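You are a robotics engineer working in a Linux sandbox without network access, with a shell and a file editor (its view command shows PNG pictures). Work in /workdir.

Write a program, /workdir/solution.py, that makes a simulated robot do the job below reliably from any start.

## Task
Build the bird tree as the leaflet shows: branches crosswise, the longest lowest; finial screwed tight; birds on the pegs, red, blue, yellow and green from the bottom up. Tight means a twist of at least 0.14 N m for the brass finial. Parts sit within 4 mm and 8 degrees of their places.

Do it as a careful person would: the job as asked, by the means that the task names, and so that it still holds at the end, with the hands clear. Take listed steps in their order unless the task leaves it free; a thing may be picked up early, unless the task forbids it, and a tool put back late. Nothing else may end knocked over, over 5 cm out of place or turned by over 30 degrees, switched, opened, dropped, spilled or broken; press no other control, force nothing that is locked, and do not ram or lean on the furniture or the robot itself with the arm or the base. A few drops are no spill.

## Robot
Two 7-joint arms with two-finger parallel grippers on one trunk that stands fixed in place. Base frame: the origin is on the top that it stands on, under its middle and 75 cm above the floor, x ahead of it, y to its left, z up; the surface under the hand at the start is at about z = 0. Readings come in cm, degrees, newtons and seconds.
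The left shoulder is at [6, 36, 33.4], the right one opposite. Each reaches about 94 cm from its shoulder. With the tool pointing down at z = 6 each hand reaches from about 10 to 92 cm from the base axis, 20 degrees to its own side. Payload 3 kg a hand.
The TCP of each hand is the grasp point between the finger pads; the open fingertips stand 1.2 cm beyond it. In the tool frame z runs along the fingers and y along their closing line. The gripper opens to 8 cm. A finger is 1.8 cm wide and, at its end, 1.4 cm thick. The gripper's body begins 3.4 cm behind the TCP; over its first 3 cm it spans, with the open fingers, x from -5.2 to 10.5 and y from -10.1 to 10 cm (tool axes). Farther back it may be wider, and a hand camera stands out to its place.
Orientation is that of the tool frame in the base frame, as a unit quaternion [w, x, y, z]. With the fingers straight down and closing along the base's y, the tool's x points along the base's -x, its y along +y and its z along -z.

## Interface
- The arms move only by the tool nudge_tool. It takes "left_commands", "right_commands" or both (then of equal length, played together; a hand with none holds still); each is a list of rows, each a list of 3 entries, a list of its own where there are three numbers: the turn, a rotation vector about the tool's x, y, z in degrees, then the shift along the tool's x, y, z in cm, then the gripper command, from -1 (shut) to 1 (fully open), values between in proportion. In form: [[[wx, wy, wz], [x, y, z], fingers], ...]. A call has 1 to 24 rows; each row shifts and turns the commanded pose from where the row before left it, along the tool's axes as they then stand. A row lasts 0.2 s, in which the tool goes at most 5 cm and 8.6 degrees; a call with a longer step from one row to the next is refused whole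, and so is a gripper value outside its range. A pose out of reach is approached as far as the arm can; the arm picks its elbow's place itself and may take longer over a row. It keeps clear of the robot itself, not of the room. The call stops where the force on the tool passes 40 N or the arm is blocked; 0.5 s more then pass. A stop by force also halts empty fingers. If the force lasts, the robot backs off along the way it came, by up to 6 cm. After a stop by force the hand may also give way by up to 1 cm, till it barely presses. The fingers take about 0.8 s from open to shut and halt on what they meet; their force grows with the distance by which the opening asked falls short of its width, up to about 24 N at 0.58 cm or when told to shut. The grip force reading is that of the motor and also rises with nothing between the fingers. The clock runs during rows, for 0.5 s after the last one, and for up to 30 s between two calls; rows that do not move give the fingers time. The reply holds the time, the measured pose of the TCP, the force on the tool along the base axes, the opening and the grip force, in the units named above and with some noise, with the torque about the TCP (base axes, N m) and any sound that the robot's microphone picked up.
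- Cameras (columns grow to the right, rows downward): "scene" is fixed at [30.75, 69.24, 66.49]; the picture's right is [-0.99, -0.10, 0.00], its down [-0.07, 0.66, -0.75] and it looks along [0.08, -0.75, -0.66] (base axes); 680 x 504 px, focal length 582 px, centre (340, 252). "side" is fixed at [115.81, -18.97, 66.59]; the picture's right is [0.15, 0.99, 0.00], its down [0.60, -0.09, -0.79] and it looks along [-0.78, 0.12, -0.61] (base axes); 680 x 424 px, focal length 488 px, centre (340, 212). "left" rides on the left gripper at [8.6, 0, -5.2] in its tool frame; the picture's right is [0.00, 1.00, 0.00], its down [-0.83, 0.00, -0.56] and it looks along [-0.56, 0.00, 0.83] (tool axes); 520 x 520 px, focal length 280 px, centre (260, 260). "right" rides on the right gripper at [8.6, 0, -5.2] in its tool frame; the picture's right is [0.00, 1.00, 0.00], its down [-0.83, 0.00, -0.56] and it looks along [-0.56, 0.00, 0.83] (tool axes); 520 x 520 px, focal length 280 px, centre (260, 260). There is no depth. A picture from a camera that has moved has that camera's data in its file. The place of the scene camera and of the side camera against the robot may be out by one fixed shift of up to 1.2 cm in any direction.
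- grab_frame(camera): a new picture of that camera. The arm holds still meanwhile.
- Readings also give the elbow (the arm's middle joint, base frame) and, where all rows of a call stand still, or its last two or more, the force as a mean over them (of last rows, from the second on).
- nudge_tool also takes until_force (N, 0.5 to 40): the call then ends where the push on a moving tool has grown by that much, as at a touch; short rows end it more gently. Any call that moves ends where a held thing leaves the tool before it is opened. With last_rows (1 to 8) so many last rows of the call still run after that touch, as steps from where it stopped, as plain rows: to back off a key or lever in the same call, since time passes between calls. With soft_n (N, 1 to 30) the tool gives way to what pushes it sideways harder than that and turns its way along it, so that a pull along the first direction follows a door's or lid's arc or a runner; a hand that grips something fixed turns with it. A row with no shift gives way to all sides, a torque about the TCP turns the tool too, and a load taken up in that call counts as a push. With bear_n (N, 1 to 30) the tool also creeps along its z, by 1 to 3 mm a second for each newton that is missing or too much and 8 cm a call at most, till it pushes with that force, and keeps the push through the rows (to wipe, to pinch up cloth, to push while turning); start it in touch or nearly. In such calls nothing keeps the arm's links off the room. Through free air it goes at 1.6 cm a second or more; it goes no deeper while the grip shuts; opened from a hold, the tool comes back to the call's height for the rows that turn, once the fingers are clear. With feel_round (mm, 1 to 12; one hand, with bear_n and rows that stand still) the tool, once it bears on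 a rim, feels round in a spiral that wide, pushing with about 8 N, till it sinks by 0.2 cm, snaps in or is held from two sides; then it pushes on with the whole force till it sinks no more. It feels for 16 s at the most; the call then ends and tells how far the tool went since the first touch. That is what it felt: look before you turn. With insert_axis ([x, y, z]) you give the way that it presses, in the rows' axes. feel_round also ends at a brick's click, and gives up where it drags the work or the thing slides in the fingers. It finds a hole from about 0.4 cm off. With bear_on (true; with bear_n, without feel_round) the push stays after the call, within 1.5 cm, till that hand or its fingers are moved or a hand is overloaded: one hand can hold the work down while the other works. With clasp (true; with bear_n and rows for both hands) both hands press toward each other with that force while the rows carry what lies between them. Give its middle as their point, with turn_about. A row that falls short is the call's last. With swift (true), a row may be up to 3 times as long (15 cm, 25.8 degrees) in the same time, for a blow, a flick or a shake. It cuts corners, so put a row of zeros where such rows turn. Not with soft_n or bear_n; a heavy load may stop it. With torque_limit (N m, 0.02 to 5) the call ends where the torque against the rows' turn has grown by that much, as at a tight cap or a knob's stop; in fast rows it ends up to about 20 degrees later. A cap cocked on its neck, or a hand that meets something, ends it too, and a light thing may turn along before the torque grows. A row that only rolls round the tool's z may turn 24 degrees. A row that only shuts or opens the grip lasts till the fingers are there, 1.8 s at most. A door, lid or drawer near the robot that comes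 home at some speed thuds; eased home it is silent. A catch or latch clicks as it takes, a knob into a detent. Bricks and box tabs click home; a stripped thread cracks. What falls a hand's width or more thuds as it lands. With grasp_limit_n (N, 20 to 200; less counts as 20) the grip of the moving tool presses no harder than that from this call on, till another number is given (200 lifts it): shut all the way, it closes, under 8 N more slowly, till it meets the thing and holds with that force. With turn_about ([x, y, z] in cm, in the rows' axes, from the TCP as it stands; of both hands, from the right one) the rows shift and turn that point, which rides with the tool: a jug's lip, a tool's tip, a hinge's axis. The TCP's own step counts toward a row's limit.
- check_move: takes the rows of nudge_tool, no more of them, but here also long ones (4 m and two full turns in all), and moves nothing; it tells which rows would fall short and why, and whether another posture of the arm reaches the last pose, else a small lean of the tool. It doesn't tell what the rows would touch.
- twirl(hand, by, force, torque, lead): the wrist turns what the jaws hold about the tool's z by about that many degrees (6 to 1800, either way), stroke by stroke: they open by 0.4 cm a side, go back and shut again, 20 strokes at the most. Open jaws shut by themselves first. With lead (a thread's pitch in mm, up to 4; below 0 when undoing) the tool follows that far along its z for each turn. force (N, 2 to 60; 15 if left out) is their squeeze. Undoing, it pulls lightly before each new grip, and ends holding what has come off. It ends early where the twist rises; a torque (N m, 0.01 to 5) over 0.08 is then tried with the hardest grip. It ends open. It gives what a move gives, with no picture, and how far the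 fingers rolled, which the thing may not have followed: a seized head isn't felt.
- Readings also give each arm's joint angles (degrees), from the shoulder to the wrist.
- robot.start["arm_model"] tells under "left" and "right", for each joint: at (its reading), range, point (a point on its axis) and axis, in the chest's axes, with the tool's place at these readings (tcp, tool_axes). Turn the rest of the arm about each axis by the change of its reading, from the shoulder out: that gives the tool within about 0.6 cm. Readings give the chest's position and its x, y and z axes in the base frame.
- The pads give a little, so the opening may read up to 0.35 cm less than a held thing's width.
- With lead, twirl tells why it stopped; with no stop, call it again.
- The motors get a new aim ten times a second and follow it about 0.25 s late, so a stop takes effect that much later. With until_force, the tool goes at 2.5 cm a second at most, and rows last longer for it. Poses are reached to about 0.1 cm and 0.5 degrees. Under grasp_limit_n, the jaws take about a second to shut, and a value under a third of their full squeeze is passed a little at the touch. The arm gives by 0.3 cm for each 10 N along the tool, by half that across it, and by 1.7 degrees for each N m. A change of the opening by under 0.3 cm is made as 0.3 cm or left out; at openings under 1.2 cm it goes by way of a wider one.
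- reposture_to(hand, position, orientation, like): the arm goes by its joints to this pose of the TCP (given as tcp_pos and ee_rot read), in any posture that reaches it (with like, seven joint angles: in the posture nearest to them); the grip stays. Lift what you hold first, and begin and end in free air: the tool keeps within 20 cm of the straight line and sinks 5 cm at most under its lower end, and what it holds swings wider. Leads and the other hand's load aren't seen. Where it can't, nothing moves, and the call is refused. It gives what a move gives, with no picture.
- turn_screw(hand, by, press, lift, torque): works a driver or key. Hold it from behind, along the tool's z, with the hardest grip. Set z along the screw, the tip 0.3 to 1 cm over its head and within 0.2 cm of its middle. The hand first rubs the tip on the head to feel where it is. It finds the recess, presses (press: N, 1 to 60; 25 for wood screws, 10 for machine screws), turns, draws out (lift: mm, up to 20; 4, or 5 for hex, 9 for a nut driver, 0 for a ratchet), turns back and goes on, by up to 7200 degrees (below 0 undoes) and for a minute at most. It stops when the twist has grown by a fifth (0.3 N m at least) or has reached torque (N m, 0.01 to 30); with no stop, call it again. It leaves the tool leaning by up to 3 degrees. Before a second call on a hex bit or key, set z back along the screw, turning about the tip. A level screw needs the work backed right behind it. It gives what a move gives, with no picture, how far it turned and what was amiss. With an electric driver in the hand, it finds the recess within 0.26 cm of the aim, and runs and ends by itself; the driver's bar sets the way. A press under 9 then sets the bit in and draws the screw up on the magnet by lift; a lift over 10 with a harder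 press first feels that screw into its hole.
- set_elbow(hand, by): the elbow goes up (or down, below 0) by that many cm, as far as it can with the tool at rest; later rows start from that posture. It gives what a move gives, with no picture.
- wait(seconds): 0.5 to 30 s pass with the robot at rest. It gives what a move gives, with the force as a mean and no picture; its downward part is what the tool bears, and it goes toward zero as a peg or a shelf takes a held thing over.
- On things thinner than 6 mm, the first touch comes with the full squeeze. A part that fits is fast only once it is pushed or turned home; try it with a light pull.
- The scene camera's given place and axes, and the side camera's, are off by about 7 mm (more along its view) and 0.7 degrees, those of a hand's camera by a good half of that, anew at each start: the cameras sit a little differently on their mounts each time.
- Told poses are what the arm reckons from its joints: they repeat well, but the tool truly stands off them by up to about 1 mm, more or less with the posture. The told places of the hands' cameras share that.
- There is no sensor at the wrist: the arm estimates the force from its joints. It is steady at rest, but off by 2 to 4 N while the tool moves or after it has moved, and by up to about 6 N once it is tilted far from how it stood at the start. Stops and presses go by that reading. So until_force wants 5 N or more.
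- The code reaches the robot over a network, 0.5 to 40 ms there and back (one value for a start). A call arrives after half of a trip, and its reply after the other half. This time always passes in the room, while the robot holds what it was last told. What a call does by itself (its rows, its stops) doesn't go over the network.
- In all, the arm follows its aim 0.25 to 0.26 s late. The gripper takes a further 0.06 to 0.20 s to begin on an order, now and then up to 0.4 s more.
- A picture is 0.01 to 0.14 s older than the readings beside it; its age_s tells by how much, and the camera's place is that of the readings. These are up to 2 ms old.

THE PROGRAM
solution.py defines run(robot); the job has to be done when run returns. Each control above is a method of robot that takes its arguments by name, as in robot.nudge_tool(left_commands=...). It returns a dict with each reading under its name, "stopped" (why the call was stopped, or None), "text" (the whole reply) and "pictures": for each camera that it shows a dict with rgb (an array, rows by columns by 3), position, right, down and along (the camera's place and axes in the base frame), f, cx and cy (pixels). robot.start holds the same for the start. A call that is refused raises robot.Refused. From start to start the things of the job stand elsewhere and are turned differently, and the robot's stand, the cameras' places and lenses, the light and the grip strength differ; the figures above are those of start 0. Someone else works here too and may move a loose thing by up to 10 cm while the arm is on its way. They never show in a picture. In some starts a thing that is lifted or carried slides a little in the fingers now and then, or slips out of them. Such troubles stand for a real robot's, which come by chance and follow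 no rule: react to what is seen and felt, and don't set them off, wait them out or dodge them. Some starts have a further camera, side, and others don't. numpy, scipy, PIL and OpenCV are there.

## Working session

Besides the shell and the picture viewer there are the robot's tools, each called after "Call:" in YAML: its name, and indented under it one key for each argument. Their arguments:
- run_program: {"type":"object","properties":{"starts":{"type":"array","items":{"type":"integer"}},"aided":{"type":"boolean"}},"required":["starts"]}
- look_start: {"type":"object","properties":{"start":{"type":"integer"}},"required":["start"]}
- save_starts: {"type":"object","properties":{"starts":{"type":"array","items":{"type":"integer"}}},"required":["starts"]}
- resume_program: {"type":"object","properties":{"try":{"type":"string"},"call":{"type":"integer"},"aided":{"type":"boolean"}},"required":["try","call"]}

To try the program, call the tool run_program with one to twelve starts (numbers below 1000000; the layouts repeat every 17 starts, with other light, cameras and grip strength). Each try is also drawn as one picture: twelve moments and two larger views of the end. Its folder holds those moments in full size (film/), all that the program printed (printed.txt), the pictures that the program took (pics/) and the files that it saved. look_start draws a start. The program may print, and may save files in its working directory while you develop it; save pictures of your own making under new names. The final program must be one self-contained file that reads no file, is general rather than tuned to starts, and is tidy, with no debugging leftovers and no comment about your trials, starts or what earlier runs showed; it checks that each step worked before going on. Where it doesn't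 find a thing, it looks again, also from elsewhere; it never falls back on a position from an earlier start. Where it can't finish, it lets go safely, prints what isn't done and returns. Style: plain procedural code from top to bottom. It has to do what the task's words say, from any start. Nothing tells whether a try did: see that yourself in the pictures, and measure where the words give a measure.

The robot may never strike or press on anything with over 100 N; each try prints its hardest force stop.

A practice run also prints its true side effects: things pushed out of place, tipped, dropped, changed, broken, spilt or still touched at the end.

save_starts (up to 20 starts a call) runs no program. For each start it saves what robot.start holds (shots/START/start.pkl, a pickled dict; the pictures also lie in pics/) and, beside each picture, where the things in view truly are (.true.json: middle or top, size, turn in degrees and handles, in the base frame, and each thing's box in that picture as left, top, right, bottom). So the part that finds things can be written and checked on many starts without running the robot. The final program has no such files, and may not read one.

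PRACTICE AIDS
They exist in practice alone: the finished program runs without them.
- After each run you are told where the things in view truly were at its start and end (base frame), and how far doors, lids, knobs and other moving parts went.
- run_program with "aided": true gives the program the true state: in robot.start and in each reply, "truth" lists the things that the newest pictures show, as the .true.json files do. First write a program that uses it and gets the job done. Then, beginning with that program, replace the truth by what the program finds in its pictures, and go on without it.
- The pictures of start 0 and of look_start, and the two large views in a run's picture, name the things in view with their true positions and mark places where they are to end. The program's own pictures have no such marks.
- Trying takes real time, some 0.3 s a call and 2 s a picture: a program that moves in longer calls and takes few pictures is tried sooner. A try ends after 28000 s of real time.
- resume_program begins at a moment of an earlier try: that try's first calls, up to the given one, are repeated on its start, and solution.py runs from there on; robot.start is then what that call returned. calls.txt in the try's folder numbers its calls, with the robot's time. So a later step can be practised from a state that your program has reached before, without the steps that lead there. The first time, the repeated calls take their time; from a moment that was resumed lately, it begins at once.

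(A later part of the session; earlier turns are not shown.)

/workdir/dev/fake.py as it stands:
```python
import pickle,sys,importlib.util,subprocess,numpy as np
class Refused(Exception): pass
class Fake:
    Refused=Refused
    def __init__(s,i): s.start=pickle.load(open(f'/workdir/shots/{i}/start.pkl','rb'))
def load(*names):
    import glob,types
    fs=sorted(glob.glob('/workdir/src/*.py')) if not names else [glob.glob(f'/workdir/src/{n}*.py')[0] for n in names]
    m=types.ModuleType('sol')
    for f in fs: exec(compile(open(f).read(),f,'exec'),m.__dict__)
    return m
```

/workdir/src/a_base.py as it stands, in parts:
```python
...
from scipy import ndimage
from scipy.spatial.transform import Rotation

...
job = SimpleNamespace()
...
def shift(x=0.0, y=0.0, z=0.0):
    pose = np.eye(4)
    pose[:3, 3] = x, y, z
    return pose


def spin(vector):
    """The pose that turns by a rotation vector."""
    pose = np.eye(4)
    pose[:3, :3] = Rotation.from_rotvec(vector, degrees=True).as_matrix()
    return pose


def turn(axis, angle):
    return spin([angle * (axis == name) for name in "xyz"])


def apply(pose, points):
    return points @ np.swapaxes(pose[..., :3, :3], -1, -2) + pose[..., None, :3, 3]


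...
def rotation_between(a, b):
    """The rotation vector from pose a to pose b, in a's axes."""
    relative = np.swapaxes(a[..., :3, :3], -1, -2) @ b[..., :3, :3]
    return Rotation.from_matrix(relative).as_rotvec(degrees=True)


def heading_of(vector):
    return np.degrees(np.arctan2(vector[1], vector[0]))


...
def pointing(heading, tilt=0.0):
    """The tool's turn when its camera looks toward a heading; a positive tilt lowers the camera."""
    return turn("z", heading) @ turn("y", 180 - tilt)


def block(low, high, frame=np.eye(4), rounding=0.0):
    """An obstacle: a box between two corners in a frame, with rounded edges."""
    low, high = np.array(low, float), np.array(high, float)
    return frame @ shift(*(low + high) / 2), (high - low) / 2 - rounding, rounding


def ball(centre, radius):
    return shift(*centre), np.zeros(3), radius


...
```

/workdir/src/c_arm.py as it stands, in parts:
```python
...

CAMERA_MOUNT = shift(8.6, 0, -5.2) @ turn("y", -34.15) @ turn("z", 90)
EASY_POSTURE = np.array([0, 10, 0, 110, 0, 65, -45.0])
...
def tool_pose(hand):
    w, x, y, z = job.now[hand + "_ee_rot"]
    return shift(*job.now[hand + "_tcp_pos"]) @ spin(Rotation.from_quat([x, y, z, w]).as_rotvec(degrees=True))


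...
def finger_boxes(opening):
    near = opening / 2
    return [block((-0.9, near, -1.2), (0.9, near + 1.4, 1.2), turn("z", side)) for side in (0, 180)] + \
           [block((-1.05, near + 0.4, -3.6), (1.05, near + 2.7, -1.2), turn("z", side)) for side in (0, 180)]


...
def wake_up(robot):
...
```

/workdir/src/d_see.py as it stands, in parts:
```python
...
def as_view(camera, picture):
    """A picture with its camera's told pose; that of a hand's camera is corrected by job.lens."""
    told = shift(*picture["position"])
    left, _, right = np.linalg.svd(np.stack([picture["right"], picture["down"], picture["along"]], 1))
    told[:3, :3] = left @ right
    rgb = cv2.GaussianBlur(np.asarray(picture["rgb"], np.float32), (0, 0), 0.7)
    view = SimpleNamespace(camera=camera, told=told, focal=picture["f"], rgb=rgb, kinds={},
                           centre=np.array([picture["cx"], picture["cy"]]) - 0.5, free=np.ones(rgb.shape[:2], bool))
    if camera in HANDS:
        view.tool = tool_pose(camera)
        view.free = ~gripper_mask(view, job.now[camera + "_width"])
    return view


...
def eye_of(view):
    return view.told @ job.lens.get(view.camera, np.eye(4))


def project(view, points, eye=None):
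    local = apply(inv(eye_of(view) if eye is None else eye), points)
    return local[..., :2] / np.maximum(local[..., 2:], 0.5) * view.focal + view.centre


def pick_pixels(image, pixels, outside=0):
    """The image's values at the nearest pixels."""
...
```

View /workdir/dev/o.png

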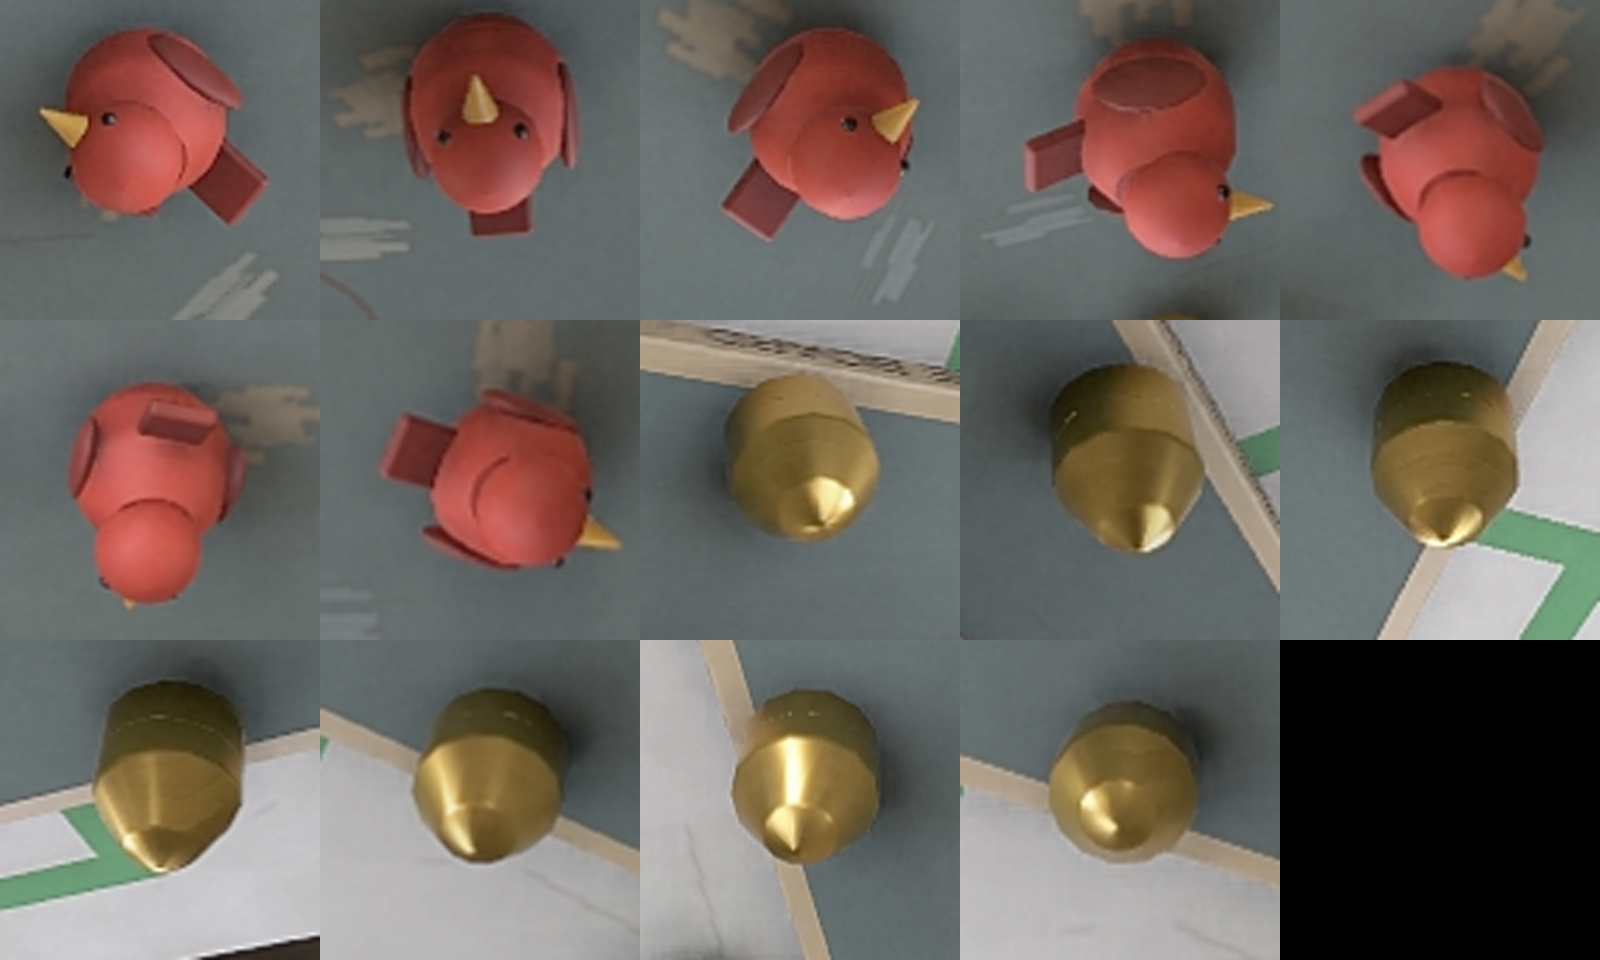

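```bash
cd /workdir && sed -i 's/^from scipy.spatial.transform import Rotation/from scipy.spatial import ConvexHull\nfrom scipy.spatial.transform import Rotation/' src/a_base.py && cat > src/b_shapes.py <<'E'
# ---------------------------------------------------------------- the shapes of the kit

BOARD_TOP, BOARD_HALF = 1.2, (13.25, 43.75)
BASE_TOP, BASE_HALF, STEM_FOOT = 4.0, 5.5, 1.8
STEM_WOOD, STEM_LENGTH = 19.25, 20.0
SPACER_HEIGHT, BRANCH_THICKNESS, PEG_HEIGHT = 3.2, 1.0, 0.9
BRANCH_LENGTHS = (23.0, 20.0, 15.0, 12.0)
BIRD_COLOURS = ("red", "blue", "yellow", "green")


def lathe(profile, frame=np.eye(4), sides=20):
    """The corners of a turned piece, given as (radius, height) pairs."""
    angles = (np.arange(sides) + 0.5) * 2 * np.pi / sides
    return apply(frame, np.array([(r * np.cos(a), r * np.sin(a), z) for r, z in profile for a in angles]))


def egg(radii, frame, rings=11):
    angles = np.linspace(0.1, np.pi - 0.1, rings)
    return apply(frame, lathe(zip(np.sin(angles), np.cos(angles)), sides=2 * rings) * radii)


def brick(low, high, frame=np.eye(4)):
    return apply(frame, np.array(list(product(*zip(low, high))), float))


def square(half, z):
    return lathe([(half * np.sqrt(2), z)], sides=4)


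def edge_samples(start, end, facing, other_facing, piece):
    length = norm(end - start)
    count = int(np.ceil(length / (0.25 + 0.02 * length)))
    return [(*(start + (end - start) * (k + 0.5) / count), *((end - start) / count), *facing, *other_facing, piece)
            for k in range(count)]


def make_shape(pieces, rims=(), **more):
    """A shape of convex pieces, with points along their edges and along the rims of its holes."""
    planes, samples = [], []
    for piece, corners in enumerate(pieces):
        hull = ConvexHull(corners)
        planes.append(np.unique(hull.equations.round(4), axis=0))
        for face, side in product(range(len(hull.simplices)), range(3)):
            other = hull.neighbors[face, side]
            facing, other_facing = hull.equations[[face, other], :3]
            if other > face and facing @ other_facing < 0.9999:
                samples += edge_samples(*corners[np.delete(hull.simplices[face], side)], facing, other_facing, piece)
    for corners, up in rims:
        for start, end in zip(corners, np.roll(corners, 1, 0)):
            samples += edge_samples(start, end, (0, 0, up), (0, 0, up), -1)
    samples = np.array(samples)
    keep = np.ones(len(samples), bool)
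    for (piece, walls), sign in product(enumerate(planes), (0.03, -0.03)):
        beside = samples[:, :3] + sign * (samples[:, 6:9] - samples[:, 9:12])
        keep &= (samples[:, 12] == piece) | (samples[:, 12] < 0) | ((beside @ walls[:, :3].T + walls[:, 3]).max(1) > 0)
    point, run, facing, other_facing, piece = np.split(samples[keep], [3, 6, 9, 12], 1)
    crease = ((facing * other_facing).sum(1) < 0.6) | (piece[:, 0] < 0)
    return SimpleNamespace(pieces=pieces, corners=np.vstack(pieces), planes=planes, point=point, run=run, facing=facing,
                           other_facing=other_facing, piece=piece[:, 0], crease=crease, **more)


def base_shape():
    return make_shape([brick((-BASE_HALF, -BASE_HALF, BASE_TOP - 0.01), (BASE_HALF, BASE_HALF, BASE_TOP))],
                      [(square(0.63, BASE_TOP), 1)])


def stem_shape():
    """Its frame is at the lower end, z along it."""
    pieces = [brick((-0.6, -0.6, 0), (0.6, 0.6, STEM_WOOD)), lathe([(0.25, STEM_WOOD), (0.25, STEM_LENGTH)], sides=12)]
    return make_shape(pieces, middle=np.array([0, 0, 9.6]), boxes=[block((-0.6, -0.6, 0), (0.6, 0.6, STEM_LENGTH))])


def spacer_shape():
    return make_shape([lathe([(1.5, 0), (1.5, SPACER_HEIGHT)])],
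                      [(lathe([(0.93, 0)]), -1), (lathe([(0.93, SPACER_HEIGHT)]), 1)], middle=np.array([0, 0, 1.6]),
                      boxes=[block((-1.5, -1.5, -0.1), (1.5, 1.5, 3.3), rounding=0.9)])


def branch_shape(length):
    """Its frame is under the hub, x along it."""
    half, top = length / 2, BRANCH_THICKNESS
    ends = [lathe([(0.9, 0), (0.9, top)], shift(side * (half - 0.9))) for side in (-1, 1)]
    pegs = [shift(side * (half - 1.0), 0, top) for side in (-1, 1)]
    pieces = [np.vstack(ends), brick((-1.4, -1.4, 0), (1.4, 1.4, top))]
    pieces += [lathe([(0.2, 0), (0.2, PEG_HEIGHT - 0.15), (0.08, PEG_HEIGHT)], peg, 12) for peg in pegs]
    boxes = [block((-half, -0.9, 0), (half, 0.9, top)), block((-1.4, -1.4, 0), (1.4, 1.4, top))]
    boxes += [block((-0.25, -0.25, 0), (0.25, 0.25, PEG_HEIGHT), peg) for peg in pegs]
    return make_shape(pieces, [(square(0.65, top), 1), (square(0.65, 0), -1)], middle=np.array([0, 0, 0.5]),
                      boxes=boxes, pegs=pegs)


def finial_shape():
    return make_shape([lathe([(1.24, 0), (1.24, 1.5), (0.6, 2.5), (0.02, 2.9)], sides=12)],
                      middle=np.array([0, 0, 1.1]), boxes=[block((-1.25, -1.25, -0.2), (1.25, 1.25, 2.9), rounding=0.9)])


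def bird_shape():
    """Its frame is under the foot, x where the beak points."""
    tail = shift(-1.0, 0, 1.3) @ turn("y", 35)
    pieces = [lathe([(1.05, 0), (1.22, 0.5), (1.28, 1.1), (1.18, 1.7), (0.9, 2.2), (0.6, 2.5)]),
              egg((0.82, 0.82, 0.82), shift(0.3, 0, 2.9)), brick((-1.2, -0.5, -0.12), (0, 0.5, 0.12), tail),
              lathe([(0.25, 0), (0.01, 0.65)], shift(1.0, 0, 2.85) @ turn("y", 90), 10)]
    pieces += [egg((0.9, 0.2, 0.55), shift(-0.2, side * 1.15, 1.4) @ turn("y", 20), 7) for side in (-1, 1)]
    boxes = [block((-1.3, -1.35, -0.1), (1.3, 1.35, 2.3), rounding=1.0), ball((0.3, 0, 2.9), 0.85),
             block((-1.2, -0.5, -0.12), (0, 0.5, 0.12), tail), ball((1.35, 0, 2.85), 0.3)]
    return make_shape(pieces, middle=np.array([0, 0, 1.5]), boxes=boxes)


def part_boxes(part, pose):
    return [(pose @ frame, half, rounding) for frame, half, rounding in part.shape.boxes]


E
cat > src/e_fit.py <<'E'
# ---------------------------------------------------------------- fitting a shape to pictures

CHROMA = (2.0 * np.eye(3) - 0.45).astype(np.float32)


def box_planes(box):
    frame, half, rounding = box
    normals = np.vstack([frame[:3, :3].T, -frame[:3, :3].T])
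    return np.column_stack([normals, -normals @ frame[:3, 3] - np.tile(half + 0.8 * rounding, 2)])


def crossing(points, eye, planes):
    """Whether the sight lines through some points meet a convex piece, and whether in front of them."""
    depth = points @ planes[:, :3].T + planes[:, 3]
    rate = (eye - points) @ planes[:, :3].T
    along = -depth / np.where(np.abs(rate) < 1e-9, 1e-9, rate)
    enter, leave = np.where(rate < 0, along, -np.inf).max(1), np.where(rate >= 0, along, np.inf).min(1)
    meets = (enter < leave) & (enter < 1)
    return meets, meets & (leave > 0.002)


def visible_edges(shape, view, seen, covers):
    """The shape's edge points that show when it has the pose seen in the camera's frame.

    Gives them with their outward directions in the picture, the pixels of edge that each
    stands for, and whether each lies on the outline.
    """
    eye = inv(seen)[:3, 3]
    front, other_front = ((facing * (eye - shape.point)).sum(1) > 0 for facing in (shape.facing, shape.other_facing))
    index = np.flatnonzero((front != other_front) | (shape.crease & front))
    point, outline = shape.point[index], (front != other_front)[index]
    pixel = project(view, point, inv(seen))
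    run = project(view, point + 0.1 * shape.run[index], inv(seen)) - pixel
    normal = run[:, ::-1] * (1, -1) / (norm(run, axis=1, keepdims=True) + 1e-9)
    outward = shape.facing[index] + shape.other_facing[index]
    normal *= np.where(((project(view, point + 0.01 * outward, inv(seen)) - pixel) * normal).sum(1) < 0, -1, 1)[:, None]
    shows = (apply(seen, point)[:, 2] > 2) & pick_pixels(view.free, pixel)
    for piece, planes in enumerate(shape.planes):
        meets, hides = crossing(point, eye, planes)
        shows &= ~hides | (shape.piece[index] == piece)
        outline &= ~meets | (shape.piece[index] == piece)
    for box in covers:
        shows &= ~crossing(apply(seen, point), np.zeros(3), box_planes(box))[1]
    return point[shows], normal[shows], np.minimum(10 * norm(run, axis=1), 8)[shows], outline[shows]


def edge_peaks(view, pixel, normal, outline, reach, kind):
    """Along each line, where the picture's four likeliest edges lie, and how likely each is."""
    offsets = np.arange(-reach - 3, reach + 3.1, 0.5)
    lines = (pixel[:, None] + offsets[:, None] * normal[:, None]).astype(np.float32)
    colour = cv2.remap(view.rgb, lines, None, cv2.INTER_CUBIC, borderMode=cv2.BORDER_REPLICATE)
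    slope = norm((colour[:, 2:] - colour[:, :-2]) @ CHROMA, axis=2) / (colour.mean((1, 2))[:, None] + 30)
    before, peak, after = slope[:, 4:-6], slope[:, 5:-5], slope[:, 6:-4]
    score = peak ** 2 / (peak ** 2 + 0.06 ** 2) * ((peak > before) & (peak >= after))
    place = offsets[6:-6] + 0.25 * (before - after) / np.minimum(before - 2 * peak + after, -1e-6)
    if kind is not None:
        own = cv2.remap(kind_mask(view, kind).astype(np.float32), lines, None, cv2.INTER_LINEAR)
        inside, outside = (own[:, :-12] + own[:, 2:-10]) / 2, (own[:, 12:] + own[:, 10:-2]) / 2
        score *= np.where(outline[:, None], (0.55 + 0.45 * inside) * (1 - 0.4 * outside), 1)
    best = np.argsort(-score, 1)[:, :4]
    return np.take_along_axis(place, best, 1), np.take_along_axis(score, best, 1)


def measure_edges(shape, placing, guess, views, kind, covers, reach):
    """For all edge points in all views: the edges found, their scores and weights, and how they move with the guess."""
    found = []
    for view in views:
        seen = placing(guess, view)
        point, normal, weight, outline = visible_edges(shape, view, seen, covers(view))
        if len(point) > 3:
            pixel = project(view, point, inv(seen))
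            nudged = np.array([placing(guess + step, view) for step in 0.01 * np.eye(len(guess))])
            motion = ((project(view, point, inv(nudged)) - pixel) * normal).sum(2).T / 0.01
            span = np.clip(reach * np.percentile(norm(motion, axis=1), 80), 3, 40).round()
            found.append((*edge_peaks(view, pixel, normal, outline, span, kind), weight, motion))
    return [np.concatenate(column) for column in zip(*found)]


def search_edges(place, score, weight, motion, scale):
    """The change of the guess that brings the most edge points onto edges, by ever narrower random trials."""
    random = np.random.default_rng(0)
    some = random.choice(len(weight), 250, p=weight / weight.sum())
    place, score, motion = (values[some].astype(np.float32) for values in (place, score, motion))
    mean, spread = np.zeros(motion.shape[1]), scale ** 2 * np.eye(motion.shape[1])
    for _ in range(6):
        trials = random.multivariate_normal(mean, spread, 400).astype(np.float32)
        trials[0] = mean
        offsets = trials @ motion.T
        width = np.maximum(0.35 * offsets.std(0), 0.9)[:, None]
        match = (score / (1 + ((offsets[..., None] - place) / width) ** 2)).max(2).mean(1)
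        best = trials[np.argsort(0.002 * (trials ** 2).sum(1) - match)[:30]]
        mean, spread = best.mean(0), 1.3 * np.cov(best.T) + 1e-6 * np.eye(len(mean))
    return mean


def fit_edges(shape, placing, count, views, kind=None, covers=lambda view: ()):
    """Finds count numbers, each about 0 +- 1, for which placing(numbers, view) lays the shape on the picture's edges.

    Gives them, the share of the edges that match, and how many pixels of edge there were to match.
    """
    guess, quality, amount = np.zeros(count), 0.0, 0.0
    for reach, searching in ((2.5, True), (0.8, True), (0.2, False)):
        found = measure_edges(shape, placing, guess, views, kind, covers, reach)
        if not found:
            return guess, 0.0, 0.0
        place, score, weight, motion = found
        change = search_edges(*found, reach / 2.5) if searching else np.zeros(count)
        for width in (2.0, 1.5, 1.0, 1.0, 0.8, 0.8):
            miss = place - (motion @ change)[:, None]
            match = score * np.exp(-0.5 * (miss / width) ** 2)
            miss, match = np.take_along_axis(miss, match.argmax(1)[:, None], 1)[:, 0], match.max(1)
            weighted = motion.T * (weight * match / 4)
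            change += np.linalg.solve(weighted @ motion + np.eye(count), weighted @ miss - guess - change)
        guess, quality, amount = guess + change, weight @ match / weight.sum(), weight.sum()
    return guess, quality, amount


def nudge(numbers):
    return shift(*numbers[:3]) @ spin(numbers[3:])


def calibrate(hand, views):
    """Finds the base, and with it how the hand's camera really sits on its mount; tells how well they match."""
    shape, quality = base_shape(), 0.0
    for site_spread, lens_spread in (((1.2, 1.2, 0.1, 0, 0, 1.5), (0, 0, 0, 0, 0, 0)),
                                     ((0.3, 0.3, 0.1, 0.2, 0.2, 0.5), (0.4, 0.4, 0.5, 0.5, 0.5, 0.5)),
                                     ((0.3, 0.3, 0.1, 0.2, 0.2, 0.5), (0.3, 0.3, 0.3, 0.4, 0.4, 0.4))):
        def placing(numbers, view):
            return inv(eye_of(view) @ nudge(numbers[6:] * lens_spread)) @ job.site @ nudge(numbers[:6] * site_spread)

        numbers, quality, _ = fit_edges(shape, placing, 12, views)
        job.lens[hand] = job.lens[hand] @ nudge(numbers[6:] * lens_spread)
        site = job.site @ nudge(numbers[:6] * site_spread)
        job.debug_site = site
        job.site = shift(*apply(site, np.array([[0, 0, BASE_TOP]]))[0, :2]) @ turn("z", heading_of(site[:, 0]))
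    return quality


E
cat >> dev/fake.py <<'E'
import glob,types
def data(i,m):
    "loads survey data of start i into module m's job; returns dict of view lists"
    f=sorted(glob.glob(f'/workdir/runs/*_start{i}/data.pkl'))[-1]
    D=pickle.load(open(f,'rb'));r=Fake(i%17);m.wake_up(r);m.job.site=D.pop('site')
    for k in D: D[k]=[types.SimpleNamespace(**{**v,'rgb':v['rgb'].astype(np.float32),'kinds':{}}) for v in D[k]]
    return D
E
cat > dev/t.py <<'E'
import sys,time;sys.path.insert(0,'/workdir/dev')
from fake import *
np.set_printoptions(precision=2,suppress=True,linewidth=150)
m=load()
for i in [1,13,0,4,7,10,11,12]:
    D=data(i,m)
    for h in m.HANDS:
        t=time.time();q=m.calibrate(h,D['base_'+h]);L=m.job.lens[h];S=m.job.debug_site
        print(i,h,round(q,2),S[:3,3],m.rotation_between(np.eye(4),S),'lens',L[:3,3],m.rotation_between(np.eye(4),L),round(time.time()-t,1))
print(np.load('dev/cal_left.npy'),np.load('dev/cal_right.npy'))
E
python dev/t.py
```

```text
1 left 0.91 [ 52.62 -16.99  -0.07] [0.09 0.44 0.52] lens [-0.22 -0.19 -0.62] [-0.08  0.06 -0.29] 0.3
1 right 0.85 [ 52.48 -17.08  -0.05] [ 0.23  0.23 -0.42] lens [-0.11  0.27  0.32] [ 0.21 -0.33  0.41] 0.3
13 left 0.86 [42.2  -3.29 -0.  ] [-0.12  0.09 44.61] lens [ 0.46  0.14 -0.94] [-0.65 -0.66  0.33] 0.3
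13 right 0.89 [42.03 -3.32 -0.01] [-0.21 -0.2  44.95] lens [-0.26 -0.09 -0.37] [0.09 0.15 0.05] 0.3
0 left 0.9 [42.06 -3.14  0.07] [ 0.19  0.35 45.28] lens [-0.31  0.14 -0.66] [ 0.37  0.28 -0.37] 0.3
0 right 0.85 [42.08 -3.27 -0.03] [ 0.02  0.15 44.98] lens [ 0.3  -0.24  0.1 ] [ 0.35 -0.5  -0.09] 0.3
4 left 0.78 [ 52.37 -17.12  -0.02] [-0.08  0.18 -0.56] lens [-0.08  0.04 -0.16] [0.25 0.11 0.45] 0.3
4 right 0.87 [ 52.53 -16.91   0.08] [ 0.05 -0.    0.02] lens [ 0.22 -0.47 -0.9 ] [-0.24  0.47  0.11] 0.3
7 left 0.88 [ 52.47 -16.94   0.01] [-0.13  0.22 -0.2 ] lens [ 0.1  -0.23 -0.04] [0.15 0.17 0.21] 0.3
7 right 0.77 [ 52.58 -17.04  -0.01] [ 0.14  0.29 -0.7 ] lens [ 0.13 -0.4   0.35] [-0.09 -0.81  0.3 ] 0.3
10 left 0.78 [ 52.54 -16.93  -0.03] [0.07 0.27 0.38] lens [-0.38 -0.04  0.58] [-0.07  0.65 -0.14] 0.4
10 right 0.81 [ 52.54 -17.12   0.  ] [0.1  0.18 0.96] lens [ 0.15 -0.52  0.94] [-0.55  0.26 -0.67] 0.4
11 left 0.91 [ 52.55 -17.04   0.  ] [0.16 0.17 0.08] lens [-0.09  0.43 -0.27] [-0.19 -0.34 -0.16] 0.4
11 right 0.89 [ 52.46 -17.04  -0.02] [ 0.08 -0.15  0.12] lens [ 0.37  0.29 -0.1 ] [ 0.    0.19 -0.19] 0.4
12 left 0.9 [ 52.58 -17.08  -0.01] [0.09 0.29 0.47] lens [ 0.06 -0.15 -0.6 ] [-0.01 -0.41 -0.09] 0.4
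12 right 0.81 [ 52.53 -17.06  -0.07] [ 0.3  -0.02  1.42] lens [ 0.41 -0.37 -0.  ] [-0.27  0.75 -0.97] 0.4
[-0.09 -0.27 -0.66 -0.26 -0.37  0.36  0.    0.    0.    0.  ] [-0.18  0.27  0.37  0.22 -0.08  0.61  0.    0.    0.    0.  ]
```

```bash
cd /workdir && cat >> dev/fake.py <<'E'
import cv2
from PIL import Image
def logviews(m,run):
    out=[]
    for tag,cam,r in pickle.load(open(f'/workdir/runs/{run}/log.pkl','rb')):
        m.job.now={**m.job.now,**r};v=m.as_view(cam,r['pictures'][cam]);v.tag=tag;out.append(v)
    return out
def overlay(m,shape,seen,v,size=300,half=None,covers=(),centre=None):
    c=m.apply(seen,(shape.corners.mean(0) if centre is None else np.array(centre))[None])[0]
    if half is None: half=np.linalg.norm(shape.corners-shape.corners.mean(0),axis=1).max()*1.25
    x=m.project(v,c[None],np.eye(4))[0];w=half/max(c[2],1)*v.focal;k=size/2/w
    A=np.array([[k,0,size/2-k*x[0]],[0,k,size/2-k*x[1]]])
    im=cv2.warpAffine(v.rgb,A,(size,size),flags=cv2.INTER_CUBIC);im=(255*(np.clip(im,0,255)/255)**.75).astype(np.uint8)
    p,n,wt,o=m.visible_edges(shape,v,seen,covers)
    for q,oo in zip(m.project(v,p,np.linalg.inv(seen))@A[:,:2].T+A[:,2],o):
        cv2.circle(im,tuple(int(a) for a in np.rint(q*8)),5,(0,255,255) if oo else (255,0,255),-1,cv2.LINE_AA,3)
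    return im
def show(ims,cols,f='/workdir/dev/o.png'):
    ims=list(ims)
    while len(ims)%cols: ims.append(ims[0]*0)
    Image.fromarray(np.vstack([np.hstack(ims[i:i+cols]) for i in range(0,len(ims),cols)])).save(f)
E
cat > dev/shapefit.py <<'E'
import numpy as np
from numpy.linalg import inv,norm
from scipy.optimize import least_squares
def shapefit(m,build,theta,sig,groups,rounds=(5,3,2,2),viewsig=(.03,.03,.02),posesig=(1,1,.03,.3,.3,10)):
    """groups: list of [pose, views, eyes, covers?, posesig?]; build(theta)->(pieces,rims). support-function fit"""
    theta=np.array(theta,float);sig=np.array(sig,float);th0=theta.copy()
    nv=sum(len(g[1]) for g in groups);x=np.zeros(len(theta)+6*len(groups)+3*nv)
    def unpack(x):
        th=th0+x[:len(theta)]*sig;S=[];k=len(theta)+6*len(groups)
        for i,g in enumerate(groups):
            P=g[0]@m.nudge(x[len(theta)+6*i:len(theta)+6*i+6]*(g[4] if len(g)>4 else posesig))
            for v,e in zip(g[1],g[2]):
                cov=[(inv(e)@f,h,r) for f,h,r in (g[3] if len(g)>3 else ())]
                S.append((v,m.shift(*x[k:k+3]*viewsig)@inv(e)@P,cov));k+=3
        return th,S
    for reach in rounds:
        th,S=unpack(x);shape=m.make_shape(*build(th));M=[]
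        for v,seen,cov in S:
            p,n,w,o=m.visible_edges(shape,v,seen,cov)
            if len(p)<4: M.append(None);continue
            idx=np.array([np.argmin(norm(shape.point-q,axis=1)) for q in p]);pc=shape.piece[idx].astype(int)
            pix=m.project(v,p,inv(seen));place,score=m.edge_peaks(v,pix,n,o,reach,None)
            mt=score*np.exp(-.5*(place/(reach/2))**2);j=mt.argmax(1);i=np.arange(len(j))
            target=(pix*n).sum(1)+place[i,j];keep=np.zeros(len(p),bool)
            for k,c in enumerate(shape.pieces):
                s=pc==k;keep[s]=np.abs((n[s]@m.project(v,c,inv(seen)).T).max(1)-(pix*n).sum(1)[s])<.3
            M.append((n[keep],target[keep],np.sqrt(w*mt[i,j]/4)[keep],pc[keep]))
        def res(x,raw=False):
            th,S=unpack(x);pieces=build(th)[0];R=[]
            for (v,seen,cov),mm in zip(S,M):
                if mm is None: continue
                n,t,w,pc=mm;r=np.zeros(len(n))
                for k,c in enumerate(pieces):
                    s=pc==k
                    if s.any(): r[s]=(n[s]@m.project(v,c,inv(seen)).T).max(1)-t[s]
                R.append(r if raw else r*w)
            return R if raw else np.concatenate(R+[x*.3])
        s=least_squares(res,x,loss='soft_l1',f_scale=.3,max_nfev=8,diff_step=None,x_scale=1.0);x=s.x
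    print('med resid',np.round([np.median(abs(r)) for r in res(x,True)],2))
    th,S=unpack(x);sd=np.sqrt(np.diag(inv(s.jac.T@s.jac)))[:len(theta)]*sig*.3
    return th,sd,S
E
cat > dev/t.py <<'E'
import sys,time;sys.path.insert(0,'/workdir/dev')
from fake import *
from shapefit import *
np.set_printoptions(precision=2,suppress=True,linewidth=150)
m=load();D=data(1,m)
V=logviews(m,'005_start1')
for h in m.HANDS: print(m.calibrate(h,D['base_'+h]+[v for v in V if v.tag=='base' and v.camera==h]),m.job.lens[h][:3,3],m.job.debug_site[:3,3])
V=logviews(m,'005_start1');V9=logviews(m,'009_start1')
sh,tu=m.shift,m.turn
H=[0,.3,.6,.9,1.2,1.5,1.8,2.1,2.4]
def build(t):
    tail=sh(t[13],0,t[14])@tu('y',t[15])
    P=[m.lathe(list(zip(t[:9],H)),sides=24),m.egg((t[9],t[9],t[12]),sh(t[10],0,t[11]),13),m.brick((0,-t[16],-t[17]),(1.2,t[16],t[17]),tail),
       m.lathe([(t[18],-.6),(.01,0)],sh(t[19],0,t[20])@tu('y',t[21]),10)]
    P+=[m.egg(t[22:25],sh(t[25],s*t[26],t[27])@tu('z',s*t[29])@tu('y',t[28]),9) for s in(-1,1)]
    return P,()
th=[1.0,1.15,1.24,1.28,1.27,1.2,1.08,.9,.6, .82,.3,2.9,.82, -1.95,2.0,35,.5,.12, .25,1.65,2.85,90, .9,.2,.55,-.2,1.15,1.4,20,0]
sg=[.15]*9+[.1,.2,.2,.05, .3,.3,15,.1,.05, .05,.2,.2,10, .2,.1,.2,.2,.1,.3,20,5]
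vs=[v for v in V if v.tag=='bird'];shape=m.make_shape(*build(np.array(th)))
P0=sh(49.2,9.9,1.2)@tu('z',157-90)
x,q,a=m.fit_edges(shape,lambda x,v:inv(m.eye_of(v))@P0@m.nudge(x*(.3,.3,.03,.3,.3,5)),6,vs);P0=P0@m.nudge(x*(.3,.3,.03,.3,.3,5));print(q,P0[:3,3],m.heading_of(P0[:,0]))
G=[[P0,vs,[m.eye_of(v) for v in vs]]]
hv=V9[9:12]
for v in V9[9:13]: v.free[:]=True;v.free[495:]=False
P1=inv(sh(49.2,9.9,2.7)@m.pointing(157+90-360))@P0
G.append([P1,hv,[inv(v.tool)@m.eye_of(v) for v in hv],m.finger_boxes(2.65),(.15,.1,.1,1,2,4)])
th,sd,S=shapefit(m,build,th,sg,G,rounds=(6,5,3,3,2,2));print(th,sd,sep='\n')
shape=m.make_shape(*build(th));show([overlay(m,shape,s,v,380,covers=c) for v,s,c in S[:8]],4)
E
time python dev/t.py
```

```text
0.9079734112499595 [-0.14 -0.24 -0.62] [ 52.63 -17.    -0.07]
0.8375720346998388 [-0.14  0.25  0.35] [ 52.47 -17.06  -0.08]
0.42161434853816093 [49.56 10.37  1.2 ] 67.31083024021397
med resid [0.27 0.16 0.25 0.16 0.26 0.16 0.2 ]
[ 1.04  1.15  1.35  1.4   1.39  1.2   1.32  0.9   0.6   0.87  0.32  2.87  0.88 -2.01  2.03 17.83  0.54  0.08  0.27  1.78  2.9  87.44  0.95  0.24
  0.59 -0.18  1.24  1.45 19.65 -1.1 ]
[0.01 0.15 0.01 0.01 0.01 0.15 0.01 0.15 0.15 0.   0.01 0.01 0.01 0.01 0.02 1.63 0.01 0.01 0.   0.01 0.02 1.32 0.01 0.01 0.01 0.01 0.01 0.01 1.09
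 0.42]
real	0m11.896s
user	0m16.850s
sys	0m0.439s
```

View /workdir/dev/o.png

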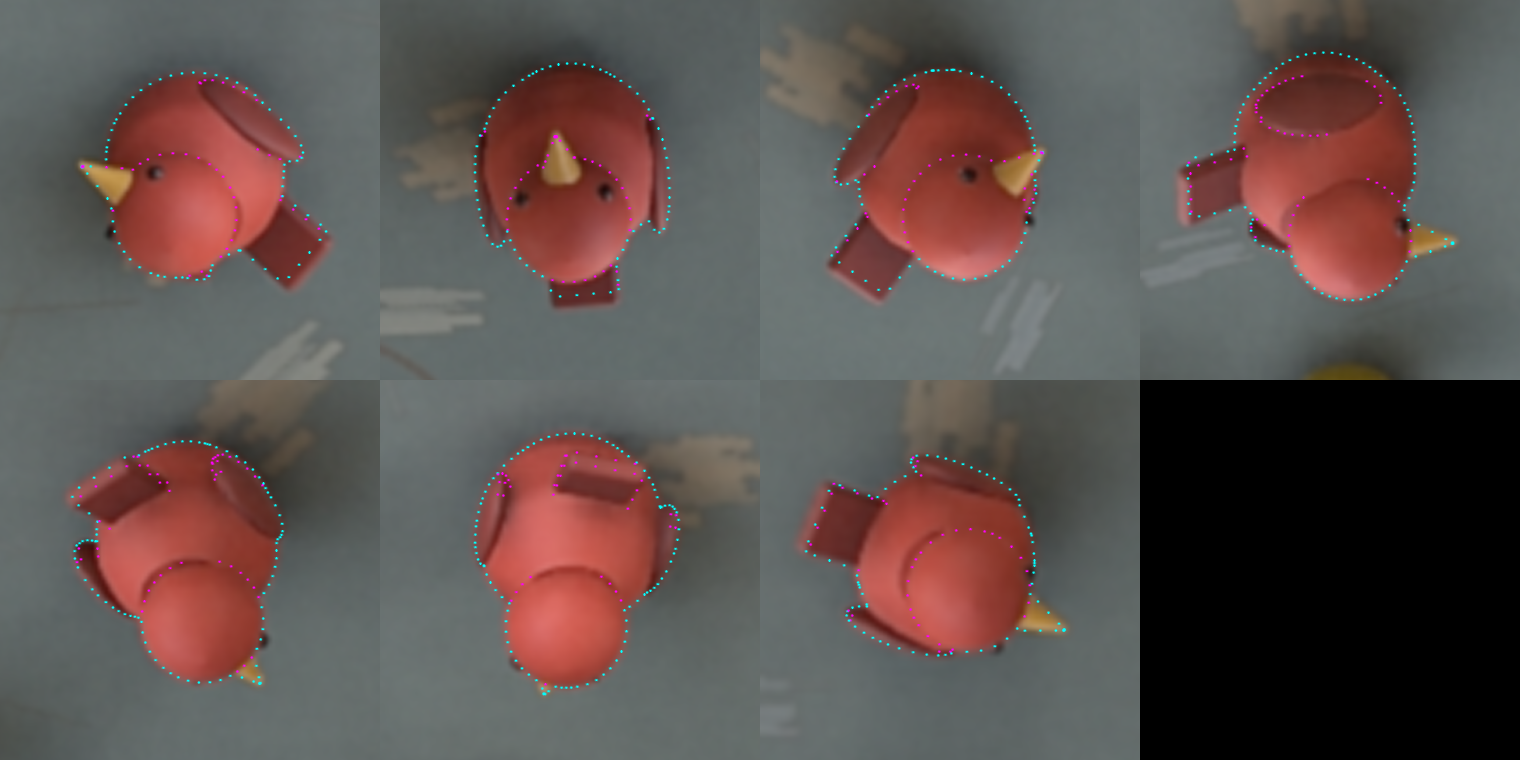

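```bash
cd /workdir && python - <<'E'
s=open('dev/t.py').read()
s=s.replace("th=[1.0,1.15,1.24,1.28,1.27,1.2,1.08,.9,.6, .82,.3,2.9,.82, -1.95,2.0,35,.5,.12, .25,1.65,2.85,90, .9,.2,.55,-.2,1.15,1.4,20,0]",
"th=[1.04,1.22,1.34,1.4,1.4,1.36,1.26,1.05,.7, .87,.32,2.87,.87, -2.1,2.15,30,.55,.13, .27,1.78,2.9,90, .95,.24,.59,-.18,1.24,1.45,20,0]")
s=s.replace("P0=sh(49.2,9.9,1.2)","P0=sh(49.5,10.3,1.2)")
s=s.replace("hv=V9[9:12]","hv=V9[9:12];print(len(V9),[v.camera for v in V9],hv[0].tool[:3,3] if hv else 0)")
s=s.replace("(1.2,t[16]","(1.6,t[16]")
open('dev/t.py','w').write(s)
E
python dev/t.py
```

```text
0.9079734112499595 [-0.14 -0.24 -0.62] [ 52.63 -17.    -0.07]
0.8375720346998388 [-0.14  0.25  0.35] [ 52.47 -17.06  -0.08]
0.6892146335957645 [49.49 10.33  1.22] 67.13461419118046
13 ['left', 'left', 'left', 'left', 'left', 'left', 'left', 'left', 'left', 'left', 'left', 'left', 'left'] [57.25  3.06 28.04]
med resid [0.25 0.14 0.21 0.17 0.2  0.17 0.18]
[ 1.06  1.22  1.36  1.4   1.38  1.37  1.3   1.11  0.7   0.87  0.3   2.84  0.88 -2.16  2.14 23.99  0.55  0.05  0.27  1.77  2.87 86.18  0.95  0.23
  0.6  -0.19  1.25  1.42 18.76 -0.85]
[0.01 0.01 0.01 0.   0.15 0.01 0.01 0.01 0.15 0.   0.01 0.02 0.01 0.01 0.02 1.32 0.   0.02 0.01 0.01 0.04 2.59 0.01 0.01 0.01 0.01 0.01 0.02 1.08
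 0.39]
```

```bash
cd /workdir && cat > dev/t2.py <<'E'
import sys,time;sys.path.insert(0,'/workdir/dev')
from fake import *
np.set_printoptions(precision=3,suppress=True,linewidth=150)
m=load()
for i in range(0,17,3):
    r=Fake(i);m.wake_up(r)
    for h in m.HANDS:
        p=r.start['pictures'][h];v=m.as_view(h,p);M=np.linalg.inv(m.tool_pose(h))@v.told
        print(i,h,M[:3,3],m.rotation_between(m.CAMERA_MOUNT,M),p['f'],p['rgb'].shape)
print({k:v for k,v in p.items() if k!='rgb'},r.start['left_ee_rot'])
L=pickle.load(open('runs/009_start1/log.pkl','rb'));print({k:v for k,v in L[3][2].items() if k!='pictures'},{k:v for k,v in L[3][2]['pictures']['left'].items() if k!='rgb'})
E
python dev/t2.py
```

```text
0 left [ 8.58   0.066 -5.23 ] [-0.001  0.107 -0.058] 280.0 (520, 520, 3)
0 right [ 8.61 -0.1  -5.21] [-0.001  0.011 -0.006] 280.0 (520, 520, 3)
3 left [ 8.67  0.05 -5.19] [-0.153 -0.033 -0.035] 280.0 (520, 520, 3)
3 right [ 8.57 -0.05 -5.23] [-0.211 -0.077  0.028] 280.0 (520, 520, 3)
6 left [ 8.51  0.04 -5.22] [-0.061 -0.032 -0.017] 280.0 (520, 520, 3)
6 right [ 8.67 -0.1  -5.22] [-0.037  0.014 -0.023] 280.0 (520, 520, 3)
9 left [ 8.689 -0.087 -5.205] [-0.01   0.082 -0.111] 280.0 (520, 520, 3)
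9 right [ 8.66   0.083 -5.2  ] [-0.045  0.091 -0.112] 280.0 (520, 520, 3)
12 left [ 8.54 -0.05 -5.19] [-0.03   0.055 -0.106] 280.0 (520, 520, 3)
12 right [ 8.75  -0.058 -5.207] [-0.052  0.071 -0.074] 280.0 (520, 520, 3)
15 left [ 8.72  0.04 -5.22] [-0.107  0.022  0.026] 280.0 (520, 520, 3)
15 right [ 8.58  0.08 -5.22] [-0.071  0.041  0.048] 280.0 (520, 520, 3)
{'position': array([ 31.98, -47.94,  36.12]), 'right': array([0.   , 1.   , 0.001]), 'down': array([ 0.827, -0.001,  0.562]), 'along': array([ 0.562,  0.001, -0.827]), 'f': 280.0, 'cx': 260.0, 'cy': 260.0, 'age_s': 0.016} [0.0, 0.0, 1.0, 0.0]
{'stopped': None, 'text': 'taken', 'taken': ''} {'position': array([52.55, -8.52, 28.38]), 'right': array([ 1.   , -0.012,  0.006]), 'down': array([-0.013, -0.828,  0.561]), 'along': array([-0.001, -0.561, -0.828]), 'f': 280.0, 'cx': 260.0, 'cy': 260.0, 'age_s': 0.047}
```

```bash
cd /workdir && cat > dev/t2.py <<'E'
import sys,time;sys.path.insert(0,'/workdir/dev')
from fake import *
np.set_printoptions(precision=3,suppress=True,linewidth=150)
m=load()
for i in (1,12):
  D=data(i,m)
  for h in m.HANDS:
    v=m.as_view(h,m.job.robot.start['pictures'][h])
    for v in [v]+D['base_'+h][:7]:
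        M=np.linalg.inv(v.tool)@v.told
        print(i,h,M[:3,3],m.rotation_between(m.CAMERA_MOUNT,M))
E
python dev/t2.py
```

```text
1 left [ 8.54  -0.056 -5.21 ] [-0.045 -0.059  0.045]
1 left [ 8.584  0.071 -5.179] [-0.116  0.113 -0.059]
1 left [ 8.655  0.072 -5.207] [-0.045  0.004  0.055]
1 left [ 8.728  0.029 -5.154] [-0.171  0.047 -0.046]
1 left [ 8.701  0.107 -5.228] [-0.054  0.065  0.016]
1 left [ 8.648 -0.104 -5.208] [-0.021  0.025 -0.052]
1 left [ 8.59  -0.093 -5.235] [-0.016 -0.071  0.045]
1 left [ 8.554 -0.068 -5.198] [-0.172 -0.004 -0.028]
1 right [ 8.699 -0.075 -5.217] [-0.075  0.046 -0.034]
1 right [ 8.672  0.107 -5.201] [-0.156  0.039  0.005]
1 right [ 8.747  0.052 -5.18 ] [-0.027 -0.015  0.033]
1 right [ 8.727  0.029 -5.255] [-0.04  -0.01  -0.036]
1 right [ 8.688 -0.081 -5.249] [-0.015 -0.039  0.044]
1 right [ 8.661 -0.097 -5.219] [-0.053 -0.002 -0.033]
1 right [ 8.558 -0.044 -5.269] [-0.064  0.013 -0.066]
1 right [ 8.702  0.105 -5.223] [-0.024 -0.003  0.025]
12 left [ 8.54 -0.05 -5.19] [-0.03   0.055 -0.106]
12 left [ 8.599  0.083 -5.163] [-0.051  0.05  -0.045]
12 left [ 8.628  0.112 -5.223] [-0.009 -0.007 -0.111]
12 left [ 8.727  0.065 -5.163] [-0.186  0.008 -0.144]
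12 left [ 8.702  0.058 -5.226] [-0.101  0.089 -0.084]
12 left [ 8.652 -0.127 -5.234] [-0.021 -0.04  -0.126]
12 left [ 8.582 -0.077 -5.251] [-0.079  0.034 -0.101]
12 left [ 8.548 -0.047 -5.186] [-0.105  0.003 -0.085]
12 right [ 8.75  -0.058 -5.207] [-0.052  0.071 -0.074]
12 right [ 8.641  0.123 -5.212] [-0.062  0.032 -0.106]
12 right [ 8.734  0.057 -5.212] [ 0.018  0.081 -0.069]
12 right [ 8.711  0.029 -5.257] [ 0.006  0.105 -0.042]
12 right [ 8.717 -0.077 -5.205] [ 0.024  0.059 -0.002]
12 right [ 8.656 -0.073 -5.212] [ 0.03  -0.112 -0.101]
12 right [ 8.553 -0.031 -5.242] [-0.031 -0.06  -0.115]
12 right [ 8.669  0.082 -5.231] [-0.138  0.117 -0.002]
```

```bash
cd /workdir && cat > dev/t2.py <<'E'
import sys,time;sys.path.insert(0,'/workdir/dev')
from fake import *
np.set_printoptions(precision=3,suppress=True,linewidth=150)
m=load()
for h in m.HANDS:
  A=[]
  for i in (1,12,13,0,4,7):
    D=data(i,m)
    for v in D['base_'+h]+[v for v in D['table'] if v.camera==h]: A.append((v.tool,v.told,i))
  T=np.array([a[0] for a in A]);C=np.array([a[1] for a in A])
  d=C[:,:3,3]-T[:,:3,3]
  X=np.concatenate([T[:,:3,:3],np.tile(np.eye(3),(len(T),1,1))],2).reshape(-1,6)
  x=np.linalg.lstsq(X,d.ravel(),rcond=None)[0];r=d-(X@x).reshape(-1,3);print(h,x,r.std(0))
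  for k in range(0,len(T),4): print(A[k][2],T[k,:3,3].round(0),d[k]-T[k,:3,:3]@x[:3])
E
python dev/t2.py; python - <<'E'
import json
for n in ['140','143','146','149','171','173','175']:
    j=json.load(open(f'/workdir/runs/009_start1/pics/{n}_left.json'));print(j if n=='140' else (j['position'],j['along']))
E
```

```text
left [ 8.643 -0.002 -5.208  0.034 -0.005  0.003] [0.062 0.069 0.02 ]
1 [ 53. -13.  19.] [ 0.073 -0.065 -0.01 ]
1 [60. -6. 12.] [ 0.086 -0.053  0.005]
1 [44. -5. 20.] [ 0.073 -0.045  0.034]
12 [ 53. -13.  19.] [ 0.086 -0.055 -0.03 ]
12 [60. -6. 12.] [ 0.116 -0.048  0.022]
12 [44. -5. 20.] [ 0.083 -0.088 -0.005]
13 [37. -6. 18.] [ 0.083 -0.043  0.012]
13 [54.  4. 12.] [ 0.057 -0.047 -0.003]
13 [ 37. -16.  20.] [ 0.115 -0.063 -0.043]
0 [41.  0. 19.] [0.097 0.063 0.043]
0 [45.  0. 19.] [ 0.022  0.102 -0.021]
4 [ 53. -13.  19.] [-0.071 -0.065  0.011]
4 [60. -6. 12.] [-0.055 -0.051 -0.009]
4 [44. -5. 20.] [-0.066 -0.032 -0.002]
7 [ 53. -13.  19.] [-0.033  0.118  0.007]
7 [60. -6. 12.] [-0.055  0.077 -0.009]
7 [44. -5. 20.] [-0.046  0.108 -0.002]
right [ 8.633  0.006 -5.186 -0.021 -0.037  0.036] [0.07  0.055 0.018]
1 [ 50. -12.  18.] [-0.072 -0.078  0.027]
1 [ 60. -29.  12.] [-0.084 -0.062  0.042]
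1 [ 49. -50.  20.] [-0.059 -0.041  0.033]
1 [ 47. -12.  20.] [-0.05  -0.043 -0.006]
12 [ 50. -19.  19.] [-0.095 -0.028  0.044]
12 [ 53. -21.  19.] [-0.076 -0.048  0.032]
12 [ 49. -32.  20.] [-0.097 -0.052  0.054]
13 [43.  3. 18.] [-0.084 -0.079  0.032]
13 [43. -9. 18.] [-0.096 -0.045  0.041]
13 [ 65. -29.  20.] [-0.115 -0.02   0.032]
13 [24. 10. 20.] [-0.075 -0.055  0.001]
0 [43.  3. 18.] [ 0.027 -0.106  0.052]
0 [43. -9. 18.] [ 0.051 -0.07   0.053]
0 [ 65. -29.  20.] [ 0.075 -0.099  0.044]
0 [24. 10. 20.] [ 0.036 -0.098  0.031]
4 [ 50. -11.  18.] [-0.017  0.044  0.043]
4 [ 60. -29.  12.] [-0.025  0.058  0.026]
4 [ 50. -50.  20.] [-0.024  0.06   0.061]
4 [ 47. -12.  20.] [-0.031  0.074  0.035]
7 [ 50. -19.  19.] [ 0.111 -0.035  0.036]
7 [ 53. -21.  19.] [ 0.098 -0.025  0.016]
7 [ 49. -32.  20.] [ 0.089 -0.035  0.044]
{'position': [64.91, -5.39, 7.93], 'right': [1.0, -0.0009, 0.0019], 'down': [-0.0019, -0.8231, 0.5679], 'along': [0.001, -0.5679, -0.8231], 'f': 280.0, 'cx': 260.0, 'cy': 260.0, 'age_s': 0.049}
([52.72, -8.43, 29.66], [0.0039, -0.5648, -0.8252])
([52.7, -8.45, 28.33], [0.0022, -0.5645, -0.8254])
([52.55, -8.52, 28.38], [-0.0013, -0.5606, -0.8281])
([52.77, 2.04, 18.17], [0.0004, -0.5597, -0.8287])
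([52.67, 2.15, 16.21], [-0.0007, -0.5646, -0.8253])
([52.64, 2.12, 14.31], [0.0003, -0.5608, -0.828])
```

```bash
cd /workdir && python - <<'E'
s=open('src/d_see.py').read()
s=s.replace("""        view.tool = tool_pose(camera)
""","""        view.tool = told @ inv(CAMERA_MOUNT)
        view.tool[:3, 3] = job.now[camera + "_tcp_pos"]
        view.told = view.tool @ CAMERA_MOUNT
""")
open('src/d_see.py','w').write(s)
s=open('src/c_arm.py').read()
s=s.replace('shift(8.6, 0, -5.2) @ turn("y", -34.15)','shift(8.64, 0, -5.2) @ turn("y", -34.2)')
open('src/c_arm.py','w').write(s)
s=open('dev/fake.py').read()
s=s.replace("""    return D
""","""    for vs in D.values():
        for v in vs:
            if v.camera in m.HANDS:
                t=v.told@np.linalg.inv(m.CAMERA_MOUNT);t[:3,3]=v.tool[:3,3];v.tool=t;v.told=t@m.CAMERA_MOUNT
    return D
""")
s=s.replace("""        m.job.now={**m.job.now,**r};""","""        p=r['pictures'][cam];R=np.stack([p['right'],p['down'],p['along']],1)@m.CAMERA_MOUNT[:3,:3].T
        m.job.now[cam+'_tcp_pos']=p['position']-R@m.CAMERA_MOUNT[:3,3]-{'left':np.array([.08,-.055,0]),'right':np.array([-.07,-.06,.03])}.get(cam,0)
        """)
open('dev/fake.py','w').write(s)
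s=open('dev/t.py').read()
s=s.replace("P0=sh(49.5,10.3,1.2)","P0=sh(49.4,10.35,1.2)").replace(";print(len(V9),[v.camera for v in V9],hv[0].tool[:3,3] if hv else 0)","")
s=s.replace("-2.1,2.15,30,.55,.13","-2.12,2.2,35,.55,.13")
open('dev/t.py','w').write(s)
E
python dev/t.py
```

```text
0.9169758701966461 [-0.12 -0.26 -0.6 ] [ 52.55 -16.94  -0.09]
0.8212883821565659 [-0.11  0.24  0.35] [ 52.55 -17.01  -0.12]
0.6843907792100219 [49.41 10.39  1.21] 67.08053025061544
med resid [0.32 0.24 0.21 0.18 0.25 0.16 0.23 0.19 0.22 0.22]
[ 1.07  1.22  1.35  1.4   1.39  1.36  1.3   1.11  0.7   0.87  0.3   2.84  0.88 -2.1   2.21 35.03  0.52  0.13  0.27  1.78  2.85 90.24  0.96  0.22
  0.61 -0.19  1.26  1.41 22.13 -0.19]
[0.01 0.01 0.   0.01 0.01 0.01 0.01 0.01 0.15 0.   0.01 0.01 0.   0.01 0.02 0.53 0.   0.01 0.   0.01 0.01 0.68 0.01 0.01 0.01 0.01 0.   0.01 0.74
 0.27]
```

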